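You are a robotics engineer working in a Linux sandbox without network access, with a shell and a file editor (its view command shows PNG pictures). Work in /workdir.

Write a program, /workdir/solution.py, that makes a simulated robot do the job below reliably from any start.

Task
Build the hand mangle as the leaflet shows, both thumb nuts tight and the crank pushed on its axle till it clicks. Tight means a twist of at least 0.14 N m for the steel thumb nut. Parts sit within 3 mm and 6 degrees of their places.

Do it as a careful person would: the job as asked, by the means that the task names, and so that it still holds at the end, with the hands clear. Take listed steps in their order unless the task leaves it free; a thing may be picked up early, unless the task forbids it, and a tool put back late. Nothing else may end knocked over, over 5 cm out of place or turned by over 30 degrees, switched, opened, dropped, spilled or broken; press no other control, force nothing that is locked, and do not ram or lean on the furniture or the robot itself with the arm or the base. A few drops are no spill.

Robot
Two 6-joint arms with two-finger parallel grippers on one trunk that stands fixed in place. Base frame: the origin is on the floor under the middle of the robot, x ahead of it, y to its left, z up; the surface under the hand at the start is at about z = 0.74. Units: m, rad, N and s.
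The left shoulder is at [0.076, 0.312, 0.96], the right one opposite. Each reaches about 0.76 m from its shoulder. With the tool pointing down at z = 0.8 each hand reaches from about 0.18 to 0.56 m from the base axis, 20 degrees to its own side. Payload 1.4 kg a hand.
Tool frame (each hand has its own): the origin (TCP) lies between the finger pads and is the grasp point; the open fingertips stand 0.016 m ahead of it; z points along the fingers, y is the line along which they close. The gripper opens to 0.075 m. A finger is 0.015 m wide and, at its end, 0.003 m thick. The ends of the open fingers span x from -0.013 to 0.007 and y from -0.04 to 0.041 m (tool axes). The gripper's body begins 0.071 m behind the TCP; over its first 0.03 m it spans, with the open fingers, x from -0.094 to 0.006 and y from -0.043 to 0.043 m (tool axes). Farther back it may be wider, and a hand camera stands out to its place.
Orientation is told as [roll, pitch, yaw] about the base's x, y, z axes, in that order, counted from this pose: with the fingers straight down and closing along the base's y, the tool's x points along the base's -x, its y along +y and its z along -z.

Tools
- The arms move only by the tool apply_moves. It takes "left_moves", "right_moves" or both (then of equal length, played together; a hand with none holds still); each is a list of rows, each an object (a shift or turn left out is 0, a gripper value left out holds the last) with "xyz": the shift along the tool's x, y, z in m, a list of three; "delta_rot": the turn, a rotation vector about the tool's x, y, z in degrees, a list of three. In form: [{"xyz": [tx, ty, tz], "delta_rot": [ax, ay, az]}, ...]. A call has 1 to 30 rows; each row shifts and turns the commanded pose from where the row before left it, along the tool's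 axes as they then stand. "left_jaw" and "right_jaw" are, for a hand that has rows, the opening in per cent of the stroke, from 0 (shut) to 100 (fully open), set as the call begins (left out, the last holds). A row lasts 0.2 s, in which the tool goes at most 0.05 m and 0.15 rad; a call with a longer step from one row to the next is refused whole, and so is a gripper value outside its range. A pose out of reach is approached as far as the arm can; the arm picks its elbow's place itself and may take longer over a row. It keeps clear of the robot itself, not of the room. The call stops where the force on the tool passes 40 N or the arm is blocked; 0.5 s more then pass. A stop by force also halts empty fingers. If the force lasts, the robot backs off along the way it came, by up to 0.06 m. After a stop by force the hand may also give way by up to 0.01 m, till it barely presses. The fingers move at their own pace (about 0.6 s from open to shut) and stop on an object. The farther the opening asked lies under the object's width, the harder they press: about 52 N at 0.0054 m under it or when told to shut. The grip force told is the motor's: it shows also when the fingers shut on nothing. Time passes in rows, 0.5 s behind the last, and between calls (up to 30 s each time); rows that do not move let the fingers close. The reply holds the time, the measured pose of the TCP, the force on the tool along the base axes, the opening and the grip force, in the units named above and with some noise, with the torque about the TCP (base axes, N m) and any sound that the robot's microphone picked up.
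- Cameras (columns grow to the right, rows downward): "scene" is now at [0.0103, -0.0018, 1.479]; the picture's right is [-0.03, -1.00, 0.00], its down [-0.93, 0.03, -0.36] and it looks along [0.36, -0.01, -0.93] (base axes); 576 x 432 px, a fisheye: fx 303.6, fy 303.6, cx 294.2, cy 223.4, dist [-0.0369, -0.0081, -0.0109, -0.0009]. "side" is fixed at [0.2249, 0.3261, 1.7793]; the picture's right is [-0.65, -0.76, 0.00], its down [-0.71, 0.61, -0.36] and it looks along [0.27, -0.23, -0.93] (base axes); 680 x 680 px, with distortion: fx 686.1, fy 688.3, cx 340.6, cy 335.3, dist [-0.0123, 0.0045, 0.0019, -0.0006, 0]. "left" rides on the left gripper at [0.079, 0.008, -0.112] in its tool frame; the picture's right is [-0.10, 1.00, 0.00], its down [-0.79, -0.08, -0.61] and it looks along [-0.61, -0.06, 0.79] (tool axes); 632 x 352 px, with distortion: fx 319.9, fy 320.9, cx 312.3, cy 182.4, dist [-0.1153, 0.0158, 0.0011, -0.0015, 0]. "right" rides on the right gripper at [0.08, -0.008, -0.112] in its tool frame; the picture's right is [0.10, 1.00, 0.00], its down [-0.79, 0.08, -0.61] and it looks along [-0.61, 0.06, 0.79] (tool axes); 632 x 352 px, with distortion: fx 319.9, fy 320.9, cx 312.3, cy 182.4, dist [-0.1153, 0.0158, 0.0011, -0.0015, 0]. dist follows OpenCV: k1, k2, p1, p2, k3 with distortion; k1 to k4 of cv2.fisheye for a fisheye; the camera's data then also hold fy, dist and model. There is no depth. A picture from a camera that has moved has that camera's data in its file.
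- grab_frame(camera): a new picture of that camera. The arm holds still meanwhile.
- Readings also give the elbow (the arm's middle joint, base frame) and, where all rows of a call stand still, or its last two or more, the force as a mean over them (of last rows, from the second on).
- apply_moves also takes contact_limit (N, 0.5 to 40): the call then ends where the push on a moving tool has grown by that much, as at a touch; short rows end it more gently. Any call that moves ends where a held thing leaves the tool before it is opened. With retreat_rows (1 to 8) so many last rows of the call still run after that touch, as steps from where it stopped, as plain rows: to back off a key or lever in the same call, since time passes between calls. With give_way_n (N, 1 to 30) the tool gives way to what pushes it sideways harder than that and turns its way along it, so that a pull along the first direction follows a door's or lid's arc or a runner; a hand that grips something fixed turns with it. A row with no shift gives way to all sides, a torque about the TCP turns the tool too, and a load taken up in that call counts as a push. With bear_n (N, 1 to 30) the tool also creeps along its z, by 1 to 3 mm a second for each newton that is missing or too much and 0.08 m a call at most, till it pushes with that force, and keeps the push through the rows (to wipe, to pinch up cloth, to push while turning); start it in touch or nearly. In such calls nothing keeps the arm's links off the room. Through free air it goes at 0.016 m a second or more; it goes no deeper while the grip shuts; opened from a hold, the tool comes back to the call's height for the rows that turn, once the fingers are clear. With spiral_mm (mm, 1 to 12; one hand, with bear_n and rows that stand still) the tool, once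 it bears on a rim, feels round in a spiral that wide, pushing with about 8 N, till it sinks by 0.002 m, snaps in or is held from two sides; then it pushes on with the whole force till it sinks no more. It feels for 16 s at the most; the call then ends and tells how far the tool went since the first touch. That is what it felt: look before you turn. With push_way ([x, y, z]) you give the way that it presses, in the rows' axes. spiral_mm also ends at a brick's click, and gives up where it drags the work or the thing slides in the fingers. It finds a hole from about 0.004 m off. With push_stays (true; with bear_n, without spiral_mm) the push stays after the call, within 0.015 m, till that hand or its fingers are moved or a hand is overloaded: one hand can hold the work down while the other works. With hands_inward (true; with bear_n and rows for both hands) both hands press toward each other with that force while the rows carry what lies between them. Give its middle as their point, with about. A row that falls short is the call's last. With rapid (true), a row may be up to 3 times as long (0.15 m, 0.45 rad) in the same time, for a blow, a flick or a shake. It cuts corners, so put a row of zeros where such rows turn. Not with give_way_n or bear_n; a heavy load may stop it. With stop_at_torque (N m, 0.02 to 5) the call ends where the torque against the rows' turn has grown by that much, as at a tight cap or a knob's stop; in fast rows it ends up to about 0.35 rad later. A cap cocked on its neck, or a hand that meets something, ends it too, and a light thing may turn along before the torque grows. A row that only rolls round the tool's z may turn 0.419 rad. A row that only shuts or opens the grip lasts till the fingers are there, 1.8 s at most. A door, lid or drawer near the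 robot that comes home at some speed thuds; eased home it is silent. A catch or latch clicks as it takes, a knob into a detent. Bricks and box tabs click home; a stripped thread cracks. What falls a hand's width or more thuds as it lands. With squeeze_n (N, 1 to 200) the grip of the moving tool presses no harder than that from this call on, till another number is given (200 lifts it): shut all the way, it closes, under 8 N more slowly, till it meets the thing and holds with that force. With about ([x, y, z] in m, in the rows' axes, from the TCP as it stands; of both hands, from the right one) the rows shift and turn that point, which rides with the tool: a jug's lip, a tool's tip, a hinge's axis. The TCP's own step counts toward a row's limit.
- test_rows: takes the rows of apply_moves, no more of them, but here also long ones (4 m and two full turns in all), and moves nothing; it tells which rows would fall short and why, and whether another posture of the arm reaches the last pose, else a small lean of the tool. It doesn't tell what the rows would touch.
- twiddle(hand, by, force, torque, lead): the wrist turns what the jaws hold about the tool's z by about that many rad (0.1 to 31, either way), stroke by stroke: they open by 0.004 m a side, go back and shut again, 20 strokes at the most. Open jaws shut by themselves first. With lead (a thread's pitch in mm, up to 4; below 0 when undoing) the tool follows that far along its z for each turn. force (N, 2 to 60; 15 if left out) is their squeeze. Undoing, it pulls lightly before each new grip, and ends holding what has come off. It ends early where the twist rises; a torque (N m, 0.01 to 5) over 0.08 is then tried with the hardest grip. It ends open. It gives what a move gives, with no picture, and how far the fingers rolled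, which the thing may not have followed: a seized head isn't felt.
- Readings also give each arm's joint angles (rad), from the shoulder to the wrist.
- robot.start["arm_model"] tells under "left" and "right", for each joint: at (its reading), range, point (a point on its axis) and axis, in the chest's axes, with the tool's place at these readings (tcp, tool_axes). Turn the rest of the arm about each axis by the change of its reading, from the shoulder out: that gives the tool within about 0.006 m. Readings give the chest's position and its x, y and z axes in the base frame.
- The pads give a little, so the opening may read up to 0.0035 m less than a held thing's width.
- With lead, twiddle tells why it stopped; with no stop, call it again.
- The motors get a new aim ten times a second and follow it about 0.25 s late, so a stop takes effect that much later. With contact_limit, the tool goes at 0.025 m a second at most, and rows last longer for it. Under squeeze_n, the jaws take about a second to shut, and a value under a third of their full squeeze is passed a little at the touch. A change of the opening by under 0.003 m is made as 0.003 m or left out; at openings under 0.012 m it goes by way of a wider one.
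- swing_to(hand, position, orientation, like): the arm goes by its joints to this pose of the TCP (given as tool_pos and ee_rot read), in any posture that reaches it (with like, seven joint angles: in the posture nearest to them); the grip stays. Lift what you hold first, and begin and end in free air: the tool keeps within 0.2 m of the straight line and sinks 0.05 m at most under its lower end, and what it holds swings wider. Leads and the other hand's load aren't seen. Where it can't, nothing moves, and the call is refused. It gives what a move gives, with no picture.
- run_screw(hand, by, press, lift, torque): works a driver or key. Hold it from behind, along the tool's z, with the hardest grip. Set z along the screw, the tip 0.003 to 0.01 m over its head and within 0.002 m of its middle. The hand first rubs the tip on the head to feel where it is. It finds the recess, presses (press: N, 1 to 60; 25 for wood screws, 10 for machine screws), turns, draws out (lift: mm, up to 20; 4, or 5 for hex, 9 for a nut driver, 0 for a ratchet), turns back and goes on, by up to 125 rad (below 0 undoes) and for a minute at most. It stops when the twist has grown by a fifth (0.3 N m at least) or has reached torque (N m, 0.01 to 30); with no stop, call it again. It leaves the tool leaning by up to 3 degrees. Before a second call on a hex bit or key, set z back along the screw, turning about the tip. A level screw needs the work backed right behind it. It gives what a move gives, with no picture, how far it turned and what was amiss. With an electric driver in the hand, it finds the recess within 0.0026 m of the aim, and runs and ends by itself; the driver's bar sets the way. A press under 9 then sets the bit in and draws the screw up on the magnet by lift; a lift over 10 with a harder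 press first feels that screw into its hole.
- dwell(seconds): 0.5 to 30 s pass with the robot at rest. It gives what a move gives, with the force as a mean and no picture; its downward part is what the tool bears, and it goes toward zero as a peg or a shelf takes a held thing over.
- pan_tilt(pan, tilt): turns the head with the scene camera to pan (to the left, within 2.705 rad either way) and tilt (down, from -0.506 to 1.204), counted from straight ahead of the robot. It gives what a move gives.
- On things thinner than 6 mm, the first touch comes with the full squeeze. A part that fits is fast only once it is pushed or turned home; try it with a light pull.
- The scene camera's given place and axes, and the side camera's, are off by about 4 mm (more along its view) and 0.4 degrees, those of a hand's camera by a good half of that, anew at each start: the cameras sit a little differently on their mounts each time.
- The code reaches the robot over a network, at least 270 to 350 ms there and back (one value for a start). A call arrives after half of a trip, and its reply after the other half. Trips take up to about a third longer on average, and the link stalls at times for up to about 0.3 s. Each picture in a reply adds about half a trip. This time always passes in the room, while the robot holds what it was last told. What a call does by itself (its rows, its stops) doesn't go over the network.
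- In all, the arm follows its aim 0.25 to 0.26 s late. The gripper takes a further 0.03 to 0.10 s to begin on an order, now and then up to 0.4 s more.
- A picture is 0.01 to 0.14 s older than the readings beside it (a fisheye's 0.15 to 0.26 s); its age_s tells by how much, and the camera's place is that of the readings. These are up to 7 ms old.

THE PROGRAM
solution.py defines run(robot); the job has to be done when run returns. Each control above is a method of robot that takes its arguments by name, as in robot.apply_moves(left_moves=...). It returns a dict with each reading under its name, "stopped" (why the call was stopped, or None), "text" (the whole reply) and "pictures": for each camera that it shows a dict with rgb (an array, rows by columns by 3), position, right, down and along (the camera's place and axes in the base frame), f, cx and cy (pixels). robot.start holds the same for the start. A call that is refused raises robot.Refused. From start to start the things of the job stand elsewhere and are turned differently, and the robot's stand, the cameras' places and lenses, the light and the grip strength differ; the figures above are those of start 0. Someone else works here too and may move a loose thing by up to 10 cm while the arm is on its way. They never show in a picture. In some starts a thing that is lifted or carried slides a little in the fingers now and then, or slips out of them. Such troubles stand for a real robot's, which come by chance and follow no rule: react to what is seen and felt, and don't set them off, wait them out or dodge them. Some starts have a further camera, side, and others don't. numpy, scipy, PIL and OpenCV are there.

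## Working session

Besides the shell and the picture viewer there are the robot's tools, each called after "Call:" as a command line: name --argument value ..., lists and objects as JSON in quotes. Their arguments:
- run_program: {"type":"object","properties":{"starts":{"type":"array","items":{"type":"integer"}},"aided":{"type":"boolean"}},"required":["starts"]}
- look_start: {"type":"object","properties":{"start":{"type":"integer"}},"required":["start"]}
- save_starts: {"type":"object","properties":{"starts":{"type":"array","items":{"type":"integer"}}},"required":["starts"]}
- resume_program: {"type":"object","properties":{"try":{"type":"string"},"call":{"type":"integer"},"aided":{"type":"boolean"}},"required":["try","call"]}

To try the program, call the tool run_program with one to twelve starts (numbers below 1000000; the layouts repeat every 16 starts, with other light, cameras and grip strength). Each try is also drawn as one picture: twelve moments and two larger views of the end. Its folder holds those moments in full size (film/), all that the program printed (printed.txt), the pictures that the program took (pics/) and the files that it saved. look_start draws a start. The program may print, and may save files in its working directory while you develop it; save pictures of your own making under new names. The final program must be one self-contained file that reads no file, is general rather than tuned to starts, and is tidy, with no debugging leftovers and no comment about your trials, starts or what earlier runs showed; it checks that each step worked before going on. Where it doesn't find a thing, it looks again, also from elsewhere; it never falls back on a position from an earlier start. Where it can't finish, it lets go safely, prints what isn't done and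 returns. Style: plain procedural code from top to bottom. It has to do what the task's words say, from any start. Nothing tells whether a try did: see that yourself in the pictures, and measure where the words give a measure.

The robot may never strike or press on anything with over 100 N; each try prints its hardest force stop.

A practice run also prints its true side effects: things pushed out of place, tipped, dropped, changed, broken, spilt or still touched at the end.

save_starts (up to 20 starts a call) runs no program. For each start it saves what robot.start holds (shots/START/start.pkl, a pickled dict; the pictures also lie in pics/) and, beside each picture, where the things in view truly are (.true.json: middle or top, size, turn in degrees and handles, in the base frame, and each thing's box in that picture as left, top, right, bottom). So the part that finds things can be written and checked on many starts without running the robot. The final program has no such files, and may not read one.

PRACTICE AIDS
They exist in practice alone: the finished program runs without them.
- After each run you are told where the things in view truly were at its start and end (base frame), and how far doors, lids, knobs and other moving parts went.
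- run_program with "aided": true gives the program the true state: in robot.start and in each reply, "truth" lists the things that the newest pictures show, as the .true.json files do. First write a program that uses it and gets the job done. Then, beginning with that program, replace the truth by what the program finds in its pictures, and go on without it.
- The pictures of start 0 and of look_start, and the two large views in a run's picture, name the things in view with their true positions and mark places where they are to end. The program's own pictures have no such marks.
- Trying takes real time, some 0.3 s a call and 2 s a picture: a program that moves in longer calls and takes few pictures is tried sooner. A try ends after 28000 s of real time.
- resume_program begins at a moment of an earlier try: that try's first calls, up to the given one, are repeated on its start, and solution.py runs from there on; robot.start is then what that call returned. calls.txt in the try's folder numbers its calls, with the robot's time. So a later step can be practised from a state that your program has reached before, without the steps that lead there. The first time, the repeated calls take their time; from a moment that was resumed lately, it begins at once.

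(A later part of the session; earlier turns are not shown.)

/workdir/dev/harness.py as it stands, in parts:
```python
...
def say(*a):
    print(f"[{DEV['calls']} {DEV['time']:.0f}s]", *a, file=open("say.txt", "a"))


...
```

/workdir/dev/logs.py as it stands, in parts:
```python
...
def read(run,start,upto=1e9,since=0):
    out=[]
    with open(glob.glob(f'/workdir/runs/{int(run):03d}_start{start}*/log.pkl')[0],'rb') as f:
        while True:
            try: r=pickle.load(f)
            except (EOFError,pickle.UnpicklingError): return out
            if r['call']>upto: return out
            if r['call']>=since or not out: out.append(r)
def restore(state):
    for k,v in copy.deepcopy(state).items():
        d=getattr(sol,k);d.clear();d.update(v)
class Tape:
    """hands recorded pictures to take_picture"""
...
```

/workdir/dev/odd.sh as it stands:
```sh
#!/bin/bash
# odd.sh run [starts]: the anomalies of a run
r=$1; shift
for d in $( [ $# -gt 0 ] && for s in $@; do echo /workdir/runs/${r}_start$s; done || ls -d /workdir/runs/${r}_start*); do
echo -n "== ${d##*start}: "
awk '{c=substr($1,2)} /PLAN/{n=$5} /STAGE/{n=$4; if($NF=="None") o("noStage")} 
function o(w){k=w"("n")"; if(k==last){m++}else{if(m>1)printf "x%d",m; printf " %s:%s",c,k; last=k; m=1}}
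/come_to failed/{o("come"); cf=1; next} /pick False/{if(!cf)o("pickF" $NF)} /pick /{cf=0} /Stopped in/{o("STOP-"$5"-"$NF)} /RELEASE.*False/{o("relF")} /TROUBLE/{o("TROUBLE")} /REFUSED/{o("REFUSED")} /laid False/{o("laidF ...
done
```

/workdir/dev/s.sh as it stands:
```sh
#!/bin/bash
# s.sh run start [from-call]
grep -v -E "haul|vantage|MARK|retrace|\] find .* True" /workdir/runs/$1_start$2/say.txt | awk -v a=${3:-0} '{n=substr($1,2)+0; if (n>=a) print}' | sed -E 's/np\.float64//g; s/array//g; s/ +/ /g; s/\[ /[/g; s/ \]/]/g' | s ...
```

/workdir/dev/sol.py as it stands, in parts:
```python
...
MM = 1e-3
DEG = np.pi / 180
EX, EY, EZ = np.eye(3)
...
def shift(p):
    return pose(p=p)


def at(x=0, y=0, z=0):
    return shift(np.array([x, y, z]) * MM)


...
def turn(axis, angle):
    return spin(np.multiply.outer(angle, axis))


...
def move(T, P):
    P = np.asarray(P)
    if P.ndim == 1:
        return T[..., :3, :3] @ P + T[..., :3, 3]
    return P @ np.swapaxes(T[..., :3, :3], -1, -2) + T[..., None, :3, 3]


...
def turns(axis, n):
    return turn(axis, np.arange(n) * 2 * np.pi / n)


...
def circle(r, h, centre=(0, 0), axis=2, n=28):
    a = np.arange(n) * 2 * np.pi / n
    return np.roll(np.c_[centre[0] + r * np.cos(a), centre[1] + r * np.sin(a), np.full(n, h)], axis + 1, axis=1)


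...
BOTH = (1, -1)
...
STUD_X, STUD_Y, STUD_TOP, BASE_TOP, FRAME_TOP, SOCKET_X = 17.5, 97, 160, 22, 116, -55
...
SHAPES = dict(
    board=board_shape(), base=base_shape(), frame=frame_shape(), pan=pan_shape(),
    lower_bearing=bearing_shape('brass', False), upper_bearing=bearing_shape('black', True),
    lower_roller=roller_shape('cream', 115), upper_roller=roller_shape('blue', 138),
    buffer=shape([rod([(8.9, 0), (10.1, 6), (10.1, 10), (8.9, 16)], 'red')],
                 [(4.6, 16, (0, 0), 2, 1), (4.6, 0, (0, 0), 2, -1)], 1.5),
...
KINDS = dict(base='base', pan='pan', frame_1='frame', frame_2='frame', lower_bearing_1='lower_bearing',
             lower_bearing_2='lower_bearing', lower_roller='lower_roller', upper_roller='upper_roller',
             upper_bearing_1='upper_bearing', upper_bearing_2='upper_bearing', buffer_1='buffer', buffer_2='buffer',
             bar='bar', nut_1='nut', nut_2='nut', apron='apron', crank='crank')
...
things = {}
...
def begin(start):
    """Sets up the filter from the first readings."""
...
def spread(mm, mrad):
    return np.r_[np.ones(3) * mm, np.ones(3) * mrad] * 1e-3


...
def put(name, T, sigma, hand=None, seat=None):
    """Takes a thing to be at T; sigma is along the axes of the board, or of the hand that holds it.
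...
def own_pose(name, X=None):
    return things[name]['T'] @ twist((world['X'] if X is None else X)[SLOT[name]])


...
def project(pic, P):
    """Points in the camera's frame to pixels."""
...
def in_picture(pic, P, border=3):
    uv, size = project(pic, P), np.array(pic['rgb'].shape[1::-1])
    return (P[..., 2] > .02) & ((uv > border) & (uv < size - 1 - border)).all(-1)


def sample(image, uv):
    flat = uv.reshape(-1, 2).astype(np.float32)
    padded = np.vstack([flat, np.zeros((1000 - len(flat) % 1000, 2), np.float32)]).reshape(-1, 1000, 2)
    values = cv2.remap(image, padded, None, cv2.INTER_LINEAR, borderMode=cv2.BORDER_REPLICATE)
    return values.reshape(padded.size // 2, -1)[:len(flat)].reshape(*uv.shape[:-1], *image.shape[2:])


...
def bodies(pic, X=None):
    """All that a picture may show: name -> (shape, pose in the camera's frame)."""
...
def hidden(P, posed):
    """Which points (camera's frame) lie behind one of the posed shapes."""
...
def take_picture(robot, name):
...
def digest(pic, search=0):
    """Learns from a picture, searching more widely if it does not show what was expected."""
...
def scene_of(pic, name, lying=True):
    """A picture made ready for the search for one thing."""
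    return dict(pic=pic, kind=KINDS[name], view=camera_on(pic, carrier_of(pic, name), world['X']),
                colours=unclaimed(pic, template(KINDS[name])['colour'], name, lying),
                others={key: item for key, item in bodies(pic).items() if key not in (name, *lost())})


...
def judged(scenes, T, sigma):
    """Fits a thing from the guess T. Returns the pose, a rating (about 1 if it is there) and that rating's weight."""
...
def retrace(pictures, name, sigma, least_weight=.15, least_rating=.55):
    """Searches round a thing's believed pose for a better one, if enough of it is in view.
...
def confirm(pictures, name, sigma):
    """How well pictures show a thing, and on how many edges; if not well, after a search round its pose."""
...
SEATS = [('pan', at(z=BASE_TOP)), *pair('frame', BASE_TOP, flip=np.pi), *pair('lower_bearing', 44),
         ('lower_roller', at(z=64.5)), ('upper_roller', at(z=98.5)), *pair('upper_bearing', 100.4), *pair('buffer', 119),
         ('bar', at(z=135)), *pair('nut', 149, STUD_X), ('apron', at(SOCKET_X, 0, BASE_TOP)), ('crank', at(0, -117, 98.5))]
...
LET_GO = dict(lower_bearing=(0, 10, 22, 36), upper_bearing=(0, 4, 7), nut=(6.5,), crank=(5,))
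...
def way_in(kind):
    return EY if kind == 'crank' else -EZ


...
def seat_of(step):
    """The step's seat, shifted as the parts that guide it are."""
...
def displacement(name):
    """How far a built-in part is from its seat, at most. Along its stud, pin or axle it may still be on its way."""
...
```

```bash
cd /workdir; cat dev/logs.py dev/sub.py; for s in 32 34 35 37 47; do echo == $s; dev/s.sh 018 $s | grep -A12 "PLAN 0 pan" | head -24; done | cut -c1-170
```

```text
import pickle,glob,numpy as np,copy
import sol
def read(run,start,upto=1e9,since=0):
    out=[]
    with open(glob.glob(f'/workdir/runs/{int(run):03d}_start{start}*/log.pkl')[0],'rb') as f:
        while True:
            try: r=pickle.load(f)
            except (EOFError,pickle.UnpicklingError): return out
            if r['call']>upto: return out
            if r['call']>=since or not out: out.append(r)
def restore(state):
    for k,v in copy.deepcopy(state).items():
        d=getattr(sol,k);d.clear();d.update(v)
class Tape:
    """hands recorded pictures to take_picture"""
    def __init__(s,rec=None): s.rec=rec
    def grab_frame(s,camera): return s.rec['reply']
    def pan_tilt(s,**k): return s.last
    def dwell(s,**k): return s.last
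def replay(L):
    """re-runs the belief over a survey log; yields each hand picture before it is digested"""
    sol.begin(L[0]['reply']);tape=Tape()
    for rec in L[1:]:
        if rec['kind']=='move':
            sol.note(rec['reply']);tape.last=rec['reply']
            for h,a in rec['aims'].items(): sol.arms[h]['aim']=a
        elif rec['kind']=='picture':
            tape.rec=rec
            if rec['camera']=='scene': sol.find_board(tape)
            else: yield sol.take_picture(tape,rec['camera'])
NAMES={'drip pan':'pan','side frame':'frame','lower bearing':'lower_bearing','upper bearing':'upper_bearing','rubber buffer':'buffer','lower roller':'lower_roller','upper roller':'upper_roller','pressure bar':'bar','feed apron':'apron','steel thumb nut':'nut','mangle crank':'crank'}
def layout(s):
    """true middles on the board at the start: (kind, middle, yaw, tilt), and the board origin"""
    import json
    out=[]
    for f in glob.glob(f'/workdir/shots/{s%16}/pics/*.true.json'):
        for t in json.load(open(f))['things']:
            if t['name'] in NAMES and not any(o['centre']==t['centre'] for o in out): out.append(t)
    o=np.array([t['centre'] for t in out if t['name']=='pressure bar'][0])+[.19,.01,-.015]
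    return [(NAMES[t['name']],np.array(t['centre'])-o,t['yaw'],t['tilt']) for t in out],o
def sub(path, old, new):
    path='/workdir/'+path
    s=open(path).read(); assert s.count(old)==1,(path,old,s.count(old)); open(path,'w').write(s.replace(old,new))
def cut(path, first, upto, new):
    """replace from the text first up to (not including) the text upto"""
    path='/workdir/'+path
    s=open(path).read(); assert s.count(first)==1,(path,first,s.count(first)); a=s.index(first); b=s.index(upto,a+1) if upto else len(s); open(path,'w').write(s[:a]+new+s[b:])
== 32
[147 363s] PLAN 0 pan right score 0.56/0.56 w 56 drop 0.0 lean 10 10
[154 383s] pick True o 55.2
[169 419s] lined [-0.5 -0.2 11.1] 0.6 [0.62, 0.61] true [1. -1.3 43.] yaw 85.0 tilt 3 e [1. 1. -1.]
[172 426s] slid in 5.1 [-8.3 4.3 5.1] 10.1
[174 429s] sink 5.4 [-7.9 5.3 4.4] 10.3
[179 437s] lined [0.6 0.3 0.] [0.8 0.1 13.2] 1.1 [0.62, 0.59] true [2. -1.2 45.] yaw 85.0 tilt 3 e [1.2 1.2 -0.9]
[182 446s] slid in 5.0 [-9.2 3.7 5.] 10.9
[184 449s] sink 5.1 [-8.5 5.5 4.2] 11.0
[204 493s] lined [-0.3 1.2 0.] [-0.1 1.1 12.4] 1.2 [0.61, 0.67] true [-1.1 -0.5 44.] yaw 84.0 tilt 0 e [1.1 1.5 -0.6]
[206 498s] sink -0.5 [0.3 1.4 -0.5] 1.5
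[211 503s] RELEASE pan True 1.4 true [-0.2 0.6 34.] yaw 84.0 tilt 2 e [0.4 0.4 -3.4]
[211 503s] PLAN 1 frame_1 left score 1.26/1.29 w 16 drop 0.0 lean 20 20
[221 538s] pick True o 15.6
== 34
[186 497s] PLAN 0 pan right score 0.55/0.56 w 56 drop 0.0 lean 11 10
[194 520s] pick True o 55.0
[210 559s] lined [0.4 -0. 10.6] 0.5 [0.9, 0.05] true [3.2 -1.8 45.] yaw 84.0 tilt 4 e [-0.3 1.7 -3.4]
[213 567s] slid in 1.9 [-2.4 -3.2 1.9] 4.1
[215 570s] sink 1.9 [-2.5 -2.8 0.9] 4.0
[226 596s] does not sit pan 6.5 [-0.8 -3.6 32.3] true [-0.5 -5.2 34.] yaw 84.0 tilt 2 e [-0.3 1.6 -1.7]
[226 596s] RELEASE pan False False true [-0.5 -5.2 34.] yaw 84.0 tilt 2 e [-0.3 1.6 -1.7]
[226 596s] PLAN 0 pan left score 0.40/0.56 w 56 drop 0.0 lean 7 10
[235 629s] pick False o 69.4
[238 636s] PLAN 0 pan right score 0.40/0.56 w 56 drop 0.0 lean 12 10
[245 661s] STOPPED apply_moves stopped in row 6 (right hand): the held thing left the tool
[245 661s] Stopped in pick stopped in row 6 (right hand): the held thing left the tool
[246 662s] freed
[251 671s] PLAN 0 pan right score 0.11/0.23 w 56 drop 0.0 lean 3 0
[258 696s] pick True o 55.4
[273 731s] lined [-0.1 0.3 13.3] 0.4 [0.5, 0.51] true [-2.2 1.7 45.] yaw 85.0 tilt 7 e [0. -1.2 -0.7]
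[276 739s] slid in -0.6 [1.8 -2.2 -0.6] 3.2
[276 739s] sink -0.6 [1.8 -2.2 -0.6] 3.2
[281 745s] RELEASE pan True 1.8 true [1.9 1.1 31.] yaw 84.0 tilt 0 e [-1. -0.5 -0.7]
[281 745s] PLAN 1 frame_1 left score 1.26/1.29 w 16 drop 0.0 lean 20 20
[290 777s] pick True o 15.7
[303 804s] lined [0.8 -0.4 148.] 1.0 [0.87, 0.83] true [0.9 96.5 217.] yaw -97.0 tilt 0 e [0.1 0.5 0.]
[311 822s] sink -0.2 [-0.5 -0. -0.2] 0.5
[316 827s] RELEASE frame_1 True 0.6 true [0.9 96.5 69.] yaw -96.0 tilt 0 e [-0.5 0.8 0.1]
== 35
[132 351s] PLAN 0 pan right score 0.24/0.55 w 56 drop 0.0 lean 0 0
[139 371s] pick True o 55.4
[150 398s] lined [-0.3 -0.1 12.1] 0.5 [0.63, 0.67] true [-2.7 -1.1 44.] yaw -97.0 tilt 5 e [0.1 1.1 -1.]
[153 405s] slid in -1.6 [0.1 -2.2 -1.6] 2.5
[153 405s] sink -1.6 [0.1 -2.2 -1.6] 2.5
[164 428s] RELEASE pan True 3.0 true [0.7 -3.7 31.] yaw -97.0 tilt 0 e [-0.1 3.6 -1.1]
[164 428s] PLAN 1 frame_1 left score 1.27/1.30 w 16 drop 0.0 lean 10 10
[172 455s] pick True o 15.7
[183 477s] lined [-0.4 0.2 143.7] 0.5 [0.75, 0.76] true [0.5 96. 212.] yaw -98.0 tilt 0 e [-0.8 1.1 0.7]
[185 483s] sink 138.2 [-1.9 -0.2 137.2] 1.9
[202 515s] lined [0.6 -0.6 0.] [0.7 -1. 144.8] 1.3 [0.62, 0.79] true [1.7 94.1 213.] yaw -98.0 tilt 1 e [-1.2 1.7 0.8]
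[208 530s] sink 0.5 [-0.3 -0.2 0.5] 0.5
[213 535s] RELEASE frame_1 True 1.2 true [0.5 96. 69.] yaw -98.0 tilt 0 e [-1.2 1.3 0.1]
== 37
[177 472s] PLAN 0 pan right score 0.55/0.56 w 56 drop 0.0 lean 10 10
[184 492s] pick True o 55.4
[199 526s] lined [-0.2 -0.5 10.8] 0.7 [0.65, 0.67] true [2.9 1.2 42.] yaw 84.0 tilt 4 e [-0.5 -1.8 -0.2]
[202 533s] slid in 5.4 [-9.3 3.4 5.4] 10.7
[204 537s] sink 5.8 [-8.7 4.7 4.9] 11.3
[218 564s] lined [0.3 0.6 0.] [-0.3 1.1 12.4] 1.2 [0.69, 0.67] true [1.8 2.1 44.] yaw 84.0 tilt 4 e [0.4 -1.2 -0.6]
[221 572s] slid in -0.9 [-2.2 0.3 -0.9] 2.5
[221 572s] sink -0.9 [-2.2 0.3 -0.9] 2.5
[226 577s] RELEASE pan True 1.4 true [-0.3 2.9 31.] yaw 84.0 tilt 0 e [0.5 -2.3 -0.3]
[226 577s] PLAN 1 frame_1 left score 1.26/1.29 w 16 drop 0.0 lean 20 20
[234 604s] pick True o 15.6
[244 627s] lined [0. 0.4 145.] 0.5 [0.83, 0.81] true [-0.2 97.4 214.] yaw -96.0 tilt 0 e [0.4 -0.2 -0.]
[251 643s] sink -0.2 [-0.1 0.4 -0.2] 0.5
== 47
[223 568s] PLAN 0 pan right score 0.34/0.55 w 56 drop 0.0 lean 0 0
[231 591s] pick True o 55.1
[244 618s] lined [-0.7 -0.5 11.5] 0.9 [0.81, 0.29] true [-2.9 -1.4 45.] yaw 84.0 tilt 4 e [-0.1 1. -2.5]
[247 626s] slid in -0.1 [1.7 -5.6 -0.1] 6.0
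[247 626s] sink -0.1 [1.7 -5.6 -0.1] 6.0
[258 649s] does not sit pan 7.0 [0.8 -3.7 33.4] true [0.5 -5.1 34.] yaw 84.0 tilt 2 e [0.3 1.4 -0.6]
[258 649s] RELEASE pan False False true [0.5 -5.1 34.] yaw 84.0 tilt 2 e [0.3 1.4 -0.6]
[258 649s] PLAN 0 pan left score 0.38/0.55 w 56 drop 0.0 lean 8 10
[263 665s] come_to failed pan [0.7 10. 33.4]
[263 665s] pick False o 69.8
[263 665s] PLAN 0 pan left score 0.13/0.55 w 56 drop 0.0 lean 18 20
[270 686s] pick True o 55.4
[289 732s] lined [-3.2 2.3 9.8] 4.1 [0.47, 0.46] true [-0.6 -13.2 43.] yaw 84.0 tilt 4 e [-0.1 15.3 -2.2]
[292 739s] slid in 1.8 [-1.8 2.8 1.8] 3.5
[293 741s] sink 0.6 [0.5 4.2 0.6] 4.4
[304 770s] does not sit pan 14.2 [1.6 -12. 31.1] true [0.4 -13.1 34.] yaw 84.0 tilt 2 e [1.2 1.1 -2.9]
[304 770s] RELEASE pan False False true [0.4 -13.1 34.] yaw 84.0 tilt 2 e [1.2 1.1 -2.9]
[304 770s] PLAN 0 pan right score 0.29/0.55 w 56 drop 0.0 lean 0 0
[311 792s] pick True o 55.4
[333 839s] lined [-0.5 -0.2 9.6] 0.7 [0.7, 0.38] true [-1.9 -1.3 42.] yaw 83.0 tilt 2 e [-0.5 1.1 -1.4]
[336 847s] slid in 6.7 [11.3 -4.4 6.7] 13.4
[338 851s] sink 7.6 [12.2 -4.9 6.6] 14.9
[344 862s] lined [0.6 0.3 0.] [0.6 -0.3 10.8] 1.0 [0.68, 0.32] true [-0.8 -2.2 43.] yaw 83.0 tilt 2 e [-0.2 1.9 -1.2]
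[347 870s] slid in 6.7 [8.6 -2.4 6.7] 10.2
```

```bash
cd /workdir/dev; cat > t_pan.py <<'E'
"""pan after release: which alternative do the pictures choose?"""
import sys,re,logs,sol
from sol import *
np.set_printoptions(precision=2,suppress=True,linewidth=200)
RIDING=np.array([at()]+[at(0,3*s,3)@turn(EX,2.2*s*DEG) for s in BOTH]+[at(1.5*s,0,2.5)@turn(EY,-5*s*DEG) for s in BOTH])
def retake(rec):
    logs.restore(rec['state']);return digest(take_picture(logs.Tape(rec),rec['camera']))
for run,s in [a.split(':') for a in sys.argv[1:]]:
    for line in open(f'/workdir/runs/{run}_start{s}/say.txt'):
        if 'RELEASE pan' in line:
            c=int(line[1:].split()[0]);L=logs.read(run,s,c,c-14);begin(L[0]['reply'])
            P=[r for r in L if r['kind']=='picture' and r['state']['things'].get('pan',{}).get('seat') is not None][:2]
            if not P: continue
            pics=[retake(r) for r in P]
            scenes=[scene_of(p,'pan',False) for p in pics];seat=own_pose('base')@things['pan']['seat']
            fits=[judged(scenes,T,spread(1.5,40)) for T in np.concatenate([[own_pose('pan')],seat@RIDING])]
            def d(T):
                V=SHAPES['pan']['V'];return (move(T,V)-move(seat,V))[:,2].max()*1e3
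            print(s,c,re.search(r'pan (\w+)',line)[1],re.search(r'true \[(.*?)\]',line)[1].split()[-1],len(pics),' '.join('%.2f/%.1f'%(f[1],d(f[0])) for f in fits),'w%.1f'%fits[0][2],flush=True)
E
timeout 560 python3 t_pan.py 018:32 018:34 018:35 018:36 018:37 018:39 018:41 018:42 018:43 018:44 018:45 018:47
```

```text
32 211 True 34. 2 0.77/0.2 0.78/0.1 0.98/6.5 0.69/7.2 0.74/4.9 0.68/4.8 w0.9
34 226 False 34. 2 0.82/5.2 0.80/1.9 0.70/6.0 0.99/5.4 0.75/4.6 0.71/5.2 w1.1
34 281 True 31. 2 0.88/0.6 0.83/0.3 0.77/4.1 0.71/4.5 0.77/4.8 0.71/5.3 w1.0
35 164 True 31. 2 0.86/0.7 0.90/0.9 0.66/6.2 0.86/4.5 0.67/4.3 0.81/2.8 w1.5
36 168 True 31. 2 0.92/-0.2 0.89/-0.0 0.62/6.4 0.83/6.5 0.81/5.8 0.78/3.7 w0.9
37 226 True 31. 2 1.10/0.5 1.10/0.5 0.90/4.8 0.94/4.4 0.97/5.0 0.94/4.7 w0.9
39 191 True 31. 2 1.00/0.1 0.91/0.5 0.66/6.0 0.79/5.3 0.79/4.4 0.85/4.9 w0.9
41 185 True 31. 2 0.98/0.5 1.01/0.7 0.79/5.4 0.88/4.8 0.82/4.6 0.91/4.3 w0.9
42 273 True 31. 2 1.00/-0.5 1.00/-0.5 0.94/5.2 0.78/5.8 0.88/4.4 0.94/3.3 w1.1
43 220 True 31. 2 0.98/1.2 0.98/1.0 0.77/5.2 0.96/4.0 0.84/2.7 0.81/2.9 w1.5
44 243 True 31. 2 0.94/0.9 0.86/0.8 0.69/4.9 0.92/5.3 0.73/3.8 0.83/4.0 w1.1
45 191 True 31. 2 0.88/-0.7 0.93/-0.2 0.86/5.5 0.73/7.5 0.79/6.0 0.84/4.3 w1.0
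47 258 False 34. 2 0.72/1.2 0.78/1.2 0.63/5.9 0.88/6.1 0.67/4.0 0.67/5.3 w1.5
47 304 False 34. 2 0.65/0.7 0.63/0.5 0.51/5.6 0.64/6.5 0.60/4.1 0.68/4.5 w0.7
47 371 True 31. 2 0.93/0.4 0.93/0.8 0.73/4.2 0.87/5.3 0.90/1.9 0.79/3.2 w1.4
```

```bash
cd /workdir/dev; cat > t_hole.py <<'E'
"""frame at hover: does the edge match tell the hole's side?"""
import sys,re,logs,sol
from sol import *
np.set_printoptions(precision=2,suppress=True,linewidth=200)
def retake(rec):
    logs.restore(rec['state']);return digest(take_picture(logs.Tape(rec),rec['camera']))
def darkness(pic,name):
    posed=bodies(pic);M=posed[name][1];o=[]
    for s in BOTH:
        for z in (94,0):
            inner,outer=(move(M,np.vstack([circle(r,z,(s*STUD_X,0),2,12) for r in rs])*MM) for rs in ((1,2.2),(5.5,6.5)))
            seen=in_picture(pic,inner)&in_picture(pic,outer)&~hidden(inner*.995,posed.values())&~hidden(outer*.995,posed.values())
            if seen.sum()>5:
                a,b=(np.median(sample(np.float32(pic['rgb']),project(pic,P[seen])).sum(1)) for P in (inner,outer));o.append('%+d:%.2f'%(s,a/b))
    return o
for run,s in [a.split(':') for a in sys.argv[1:]]:
    lines=open(f'/workdir/runs/{run}_start{s}/say.txt').read().split('\n');n=0
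    for i,line in enumerate(lines):
        if re.search(r'(PLAN \d+|STAGE) frame',line) and n<7:
            name=re.search(r'frame_\d',line)[0]
            nxt=next((l for l in lines[i+1:] if ' pick' in l or 'PLAN' in l or 'STAGE' in l),'')
            if ' pick' not in nxt: continue
            c0=int(line[1:].split()[0]);c=int(nxt[1:].split()[0]);L=logs.read(run,s,c,c0);begin(L[0]['reply'])
            P=[r for r in L if r['kind']=='picture'][-1:]
            if not P or name not in P[0]['state']['things']: continue
            pic=retake(P[0]);scenes=[scene_of(pic,name,False)];n+=1
            fits=[judged(scenes,T,spread(1.5,40)) for T in own_pose(name)@turns(EZ,2)]
            print(s,c,name,'up%.1f'%own_pose(name)[2,2],' '.join('%.2f(%.2f)'%f[1:] for f in fits),darkness(pic,name),flush=True)
E
timeout 560 python3 t_hole.py 018:32 018:34 018:35 018:36 018:37 018:39 018:41 018:42 018:43 018:44 018:45 018:47; /workdir/dev/odd.sh 018 39
```

```text
32 221 frame_1 up1.0 0.85(1.45) 0.75(1.47) ['+1:0.09', '-1:1.01']
32 248 frame_2 up1.0 1.00(1.43) 1.00(1.42) ['+1:0.62', '-1:1.04']
32 276 frame_2 up1.0 1.11(1.06) 1.07(0.98) ['+1:0.83', '-1:1.04']
34 290 frame_1 up1.0 0.85(1.47) 0.74(1.48) ['+1:0.02', '-1:1.01']
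34 323 frame_2 up1.0 1.06(1.50) 1.07(1.50) ['+1:0.38', '-1:1.00']
35 172 frame_1 up1.0 0.95(1.50) 0.82(1.50) ['+1:0.04', '-1:1.01']
35 221 frame_2 up1.0 1.04(1.45) 0.97(1.44) ['+1:0.37', '-1:1.00']
36 176 frame_1 up1.0 0.82(1.50) 0.70(1.50) ['+1:0.04', '-1:1.00']
36 208 frame_2 up1.0 1.16(1.50) 1.17(1.50) ['+1:0.57', '-1:1.02']
37 234 frame_1 up1.0 1.11(1.45) 1.00(1.50) ['+1:0.00', '-1:1.05']
37 263 frame_2 up1.0 1.18(1.50) 1.16(1.50) ['+1:0.11', '-1:1.00']
39 198 frame_1 up1.0 0.86(1.50) 0.78(1.50) ['+1:0.01', '-1:1.03']
39 210 frame_1 up1.0 1.04(1.46) 0.97(1.50) ['+1:1.01', '-1:0.43']
39 306 frame_2 up1.0 1.16(1.20) 1.15(1.25) ['+1:0.19', '-1:1.01']
39 346 frame_1 up1.0 0.83(1.49) 0.92(1.48) ['+1:1.02', '-1:0.02']
39 435 frame_1 up1.0 1.11(0.85) 1.07(0.77) ['+1:1.04', '-1:0.63']
39 537 frame_1 up1.0 1.02(1.50) 1.01(1.50) ['+1:0.99', '-1:0.02']
39 628 frame_1 up1.0 1.18(1.30) 1.13(1.25) []
41 192 frame_1 up1.0 1.00(1.50) 0.91(1.50) ['+1:0.01', '-1:1.00']
41 237 frame_2 up1.0 1.07(1.44) 1.01(1.43) ['+1:0.27', '-1:1.01']
42 280 frame_1 up1.0 0.99(1.50) 0.90(1.50) ['+1:0.01', '-1:1.02']
42 319 frame_2 up1.0 1.10(1.34) 1.05(1.44) ['+1:0.31', '-1:1.01']
43 227 frame_1 up1.0 0.96(1.49) 0.86(1.50) ['+1:0.01', '-1:1.01']
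43 254 frame_2 up1.0 1.08(1.44) 1.02(1.43) ['+1:0.28', '-1:0.99']
44 251 frame_1 up1.0 0.86(1.45) 0.79(1.46) ['+1:0.05', '-1:1.03']
44 282 frame_2 up1.0 1.03(1.44) 0.98(1.43) ['+1:0.49', '-1:1.00']
45 198 frame_1 up1.0 0.85(1.50) 0.74(1.50) ['+1:0.00', '-1:0.99']
45 257 frame_2 up1.0 1.12(1.50) 1.13(1.50) ['+1:0.43', '-1:1.00']
47 378 frame_1 up1.0 0.79(1.50) 0.68(1.50) ['+1:0.01', '-1:1.01']
47 407 frame_2 up1.0 1.08(0.84) 1.08(0.76) ['+1:0.75', '-1:1.01']
== 39:  43:!lay_down-one(apron) 49:noStage(apron) 191:lined5(pan)x2 198:!pick-one(frame_1) 289:!try_step-in(frame_1) 339:lined10(frame_2)x8 1028:!pick-one(frame_1) 1060:lined57(frame_1) 1105:come(lB2) 1296:come(buffer_1)x10 end 3371s]
```

```bash
cd /workdir/dev; cat > t_fell.py <<'E'
"""rating of 'the part is in its seat' when it is, and when it is not"""
import sys,re,logs,sol
from sol import *
np.set_printoptions(precision=2,suppress=True,linewidth=200)
def test(rec,name,step):
    logs.restore(rec['state']);kind=KINDS[name]
    if name in things and things[name]['hand']: return None
    T=shift(-way_in(kind)*LET_GO.get(kind,[0])[0]*MM)@seat_of(step)
    put(name,T,spread(1,15),seat=SEATS[step][1]);pic=digest(take_picture(logs.Tape(rec),rec['camera']))
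    r,w=retrace([pic],name,spread(3,60));m,a=confirm([digest(pic)],name,spread(3,60))
    return '%.2f/%.1f m%.2f d%.1f'%(r,w,m,displacement(name)*1e3) if w>.3 else None
for run,s in [a.split(':') for a in sys.argv[1:]]:
    lines=open(f'/workdir/runs/{run}_start{s}/say.txt').read().split('\n');rel=[]
    for line in lines:
        if 'PLAN' in line: step=int(line.split()[3])
        if re.search(r'RELEASE \w+ True',line): rel.append((int(line[1:].split()[0]),line.split()[3],step))
    L=[r for r in logs.read(run,s,rel[-1][0],rel[0][0]-3) if r['kind']=='start' or r['kind']=='picture' and any(c-3<r['call']<=c for c,_,_ in rel)];begin(L[0]['reply'])
    for k,(c,name,step) in enumerate(rel):
        yes=[test(r,name,step) for r in L[1:] if c-2<r['call']<=c]
        no=[test(r,name,step) for r in L[1:] if any(cc-2<r['call']<=cc for cc,_,_ in rel[max(k-2,0):k])]
        print(s,name,'YES',[y for y in yes if y],'NO',[y for y in no if y],flush=True)
E
timeout 570 python3 t_fell.py 018:35 018:41
```

```text
35 pan YES ['1.00/1.1 m0.75 d1.9'] NO []
35 frame_1 YES ['1.10/1.4 m0.89 d1.4', '0.97/0.8 m0.80 d1.1'] NO ['0.24/0.6 m0.26 d0.4']
35 frame_2 YES ['1.18/1.0 m0.84 d1.4', '1.20/0.6 m0.88 d0.8'] NO ['0.06/1.1 m0.07 d0.2']
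35 lower_bearing_2 YES ['0.99/0.5 m0.79 d0.8'] NO ['0.29/0.4 m0.29 d0.6', '0.18/0.4 m0.18 d0.7']
35 lower_bearing_1 YES ['1.03/0.3 m0.78 d0.5', '0.82/0.4 m0.77 d0.5'] NO ['0.10/0.3 m0.22 d0.3', '0.13/0.4 m0.13 d0.4']
35 lower_roller YES ['1.18/0.6 m0.91 d1.0'] NO ['0.23/1.1 m0.17 d0.7', '0.24/1.0 m0.25 d0.3']
35 upper_roller YES ['1.00/0.8 m0.69 d0.6'] NO ['0.15/0.9 m0.21 d0.4', '0.13/0.4 m0.19 d0.3', '0.30/0.6 m0.27 d0.8']
35 upper_bearing_2 YES ['0.82/1.2 m0.59 d1.2', '0.76/0.5 m0.58 d1.2'] NO ['0.35/0.6 m0.26 d1.6', '0.68/0.4 m0.42 d52.7']
35 upper_bearing_1 YES ['0.86/0.6 m0.71 d0.4', '0.77/0.8 m0.60 d0.4'] NO ['0.30/0.6 m0.30 d1.0', '0.23/0.5 m0.23 d0.3']
35 buffer_1 YES ['1.15/1.0 m0.80 d0.3', '1.20/0.8 m0.85 d0.2'] NO ['0.33/1.0 m0.33 d0.5', '0.31/0.8 m0.60 d6.0', '0.25/0.5 m0.24 d0.4']
35 buffer_2 YES ['1.15/0.7 m0.77 d0.5', '1.02/0.8 m0.72 d0.6'] NO ['0.11/0.4 m0.27 d0.4', '0.33/0.8 m0.32 d0.2', '0.10/1.0 m0.17 d0.4']
35 bar YES ['1.07/0.6 m0.79 d0.6', '1.20/0.7 m0.94 d1.1'] NO ['0.25/0.9 m0.17 d0.1', '0.62/0.4 m0.31 d16.3', '0.23/0.4 m0.25 d0.0']
35 nut_1 YES ['0.82/0.9 m0.67 d1.0'] NO ['0.08/0.4 m0.16 d1.0', '0.04/0.7 m0.06 d1.0', '0.82/0.4 m0.57 d24.4']
35 nut_2 YES ['1.03/0.9 m0.77 d1.0'] NO ['0.57/0.6 m0.32 d5.9', '0.06/0.8 m0.06 d1.0']
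35 apron YES ['0.96/0.5 m0.92 d1.1'] NO []
35 crank YES ['0.92/1.0 m0.61 d2.1'] NO []
41 pan YES ['1.01/0.8 m0.73 d1.2', '0.96/0.8 m0.68 d0.5'] NO []
41 frame_1 YES ['1.06/1.5 m0.82 d0.9', '1.06/0.8 m0.87 d0.6'] NO ['0.17/1.2 m0.18 d0.0']
41 frame_2 YES ['1.19/1.2 m0.86 d1.1', '0.91/0.8 m0.82 d0.8'] NO ['0.30/1.3 m0.23 d0.1', '0.19/1.1 m0.18 d0.0', '0.10/1.0 m0.09 d0.1']
41 lower_bearing_2 YES ['0.87/0.4 m0.72 d0.7'] NO []
41 lower_bearing_1 YES ['1.12/0.3 m0.84 d1.4', '0.79/0.5 m0.73 d1.4'] NO ['0.22/0.3 m0.23 d0.4', '0.19/0.3 m0.22 d0.8']
41 lower_roller YES ['1.21/0.6 m0.90 d2.1', '0.86/0.4 m0.82 d1.2'] NO ['0.37/0.9 m0.30 d1.9', '0.35/1.1 m0.39 d1.2']
41 upper_roller YES ['1.13/0.7 m0.81 d0.6'] NO ['0.15/1.0 m0.13 d0.9', '0.20/0.4 m0.20 d0.4', '0.45/0.3 m0.46 d2.0', '0.26/0.4 m0.27 d0.6']
41 upper_bearing_1 YES ['0.85/1.0 m0.63 d1.1', '0.89/0.5 m0.69 d0.7'] NO ['0.09/0.4 m0.19 d0.3', '0.58/1.0 m0.49 d28.2']
41 upper_bearing_2 YES ['0.90/0.9 m0.66 d1.3', '0.72/0.4 m0.55 d0.5'] NO ['0.22/0.8 m0.24 d0.8', '0.26/0.5 m0.27 d1.3']
41 buffer_1 YES ['0.93/0.6 m0.62 d5.7'] NO ['0.33/1.0 m0.31 d0.1', '0.23/0.7 m0.25 d0.5', '0.13/0.7 m0.23 d0.4']
41 buffer_2 YES ['1.11/0.9 m0.79 d2.7'] NO ['0.29/0.6 m0.29 d0.3', '0.21/0.7 m0.23 d0.6', '0.04/0.6 m0.03 d0.6']
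41 bar YES ['1.18/1.2 m0.84 d2.4'] NO ['0.46/1.3 m0.28 d1.0', '0.53/0.5 m0.29 d0.7']
41 nut_1 YES ['0.96/0.9 m0.69 d1.0'] NO ['0.59/0.8 m0.47 d7.0']
41 nut_2 YES ['0.92/0.9 m0.75 d1.0'] NO ['0.58/0.6 m0.47 d9.9']
41 apron YES ['0.73/0.5 m0.70 d0.9'] NO []
41 crank YES ['0.72/0.8 m0.44 d7.6'] NO []
```

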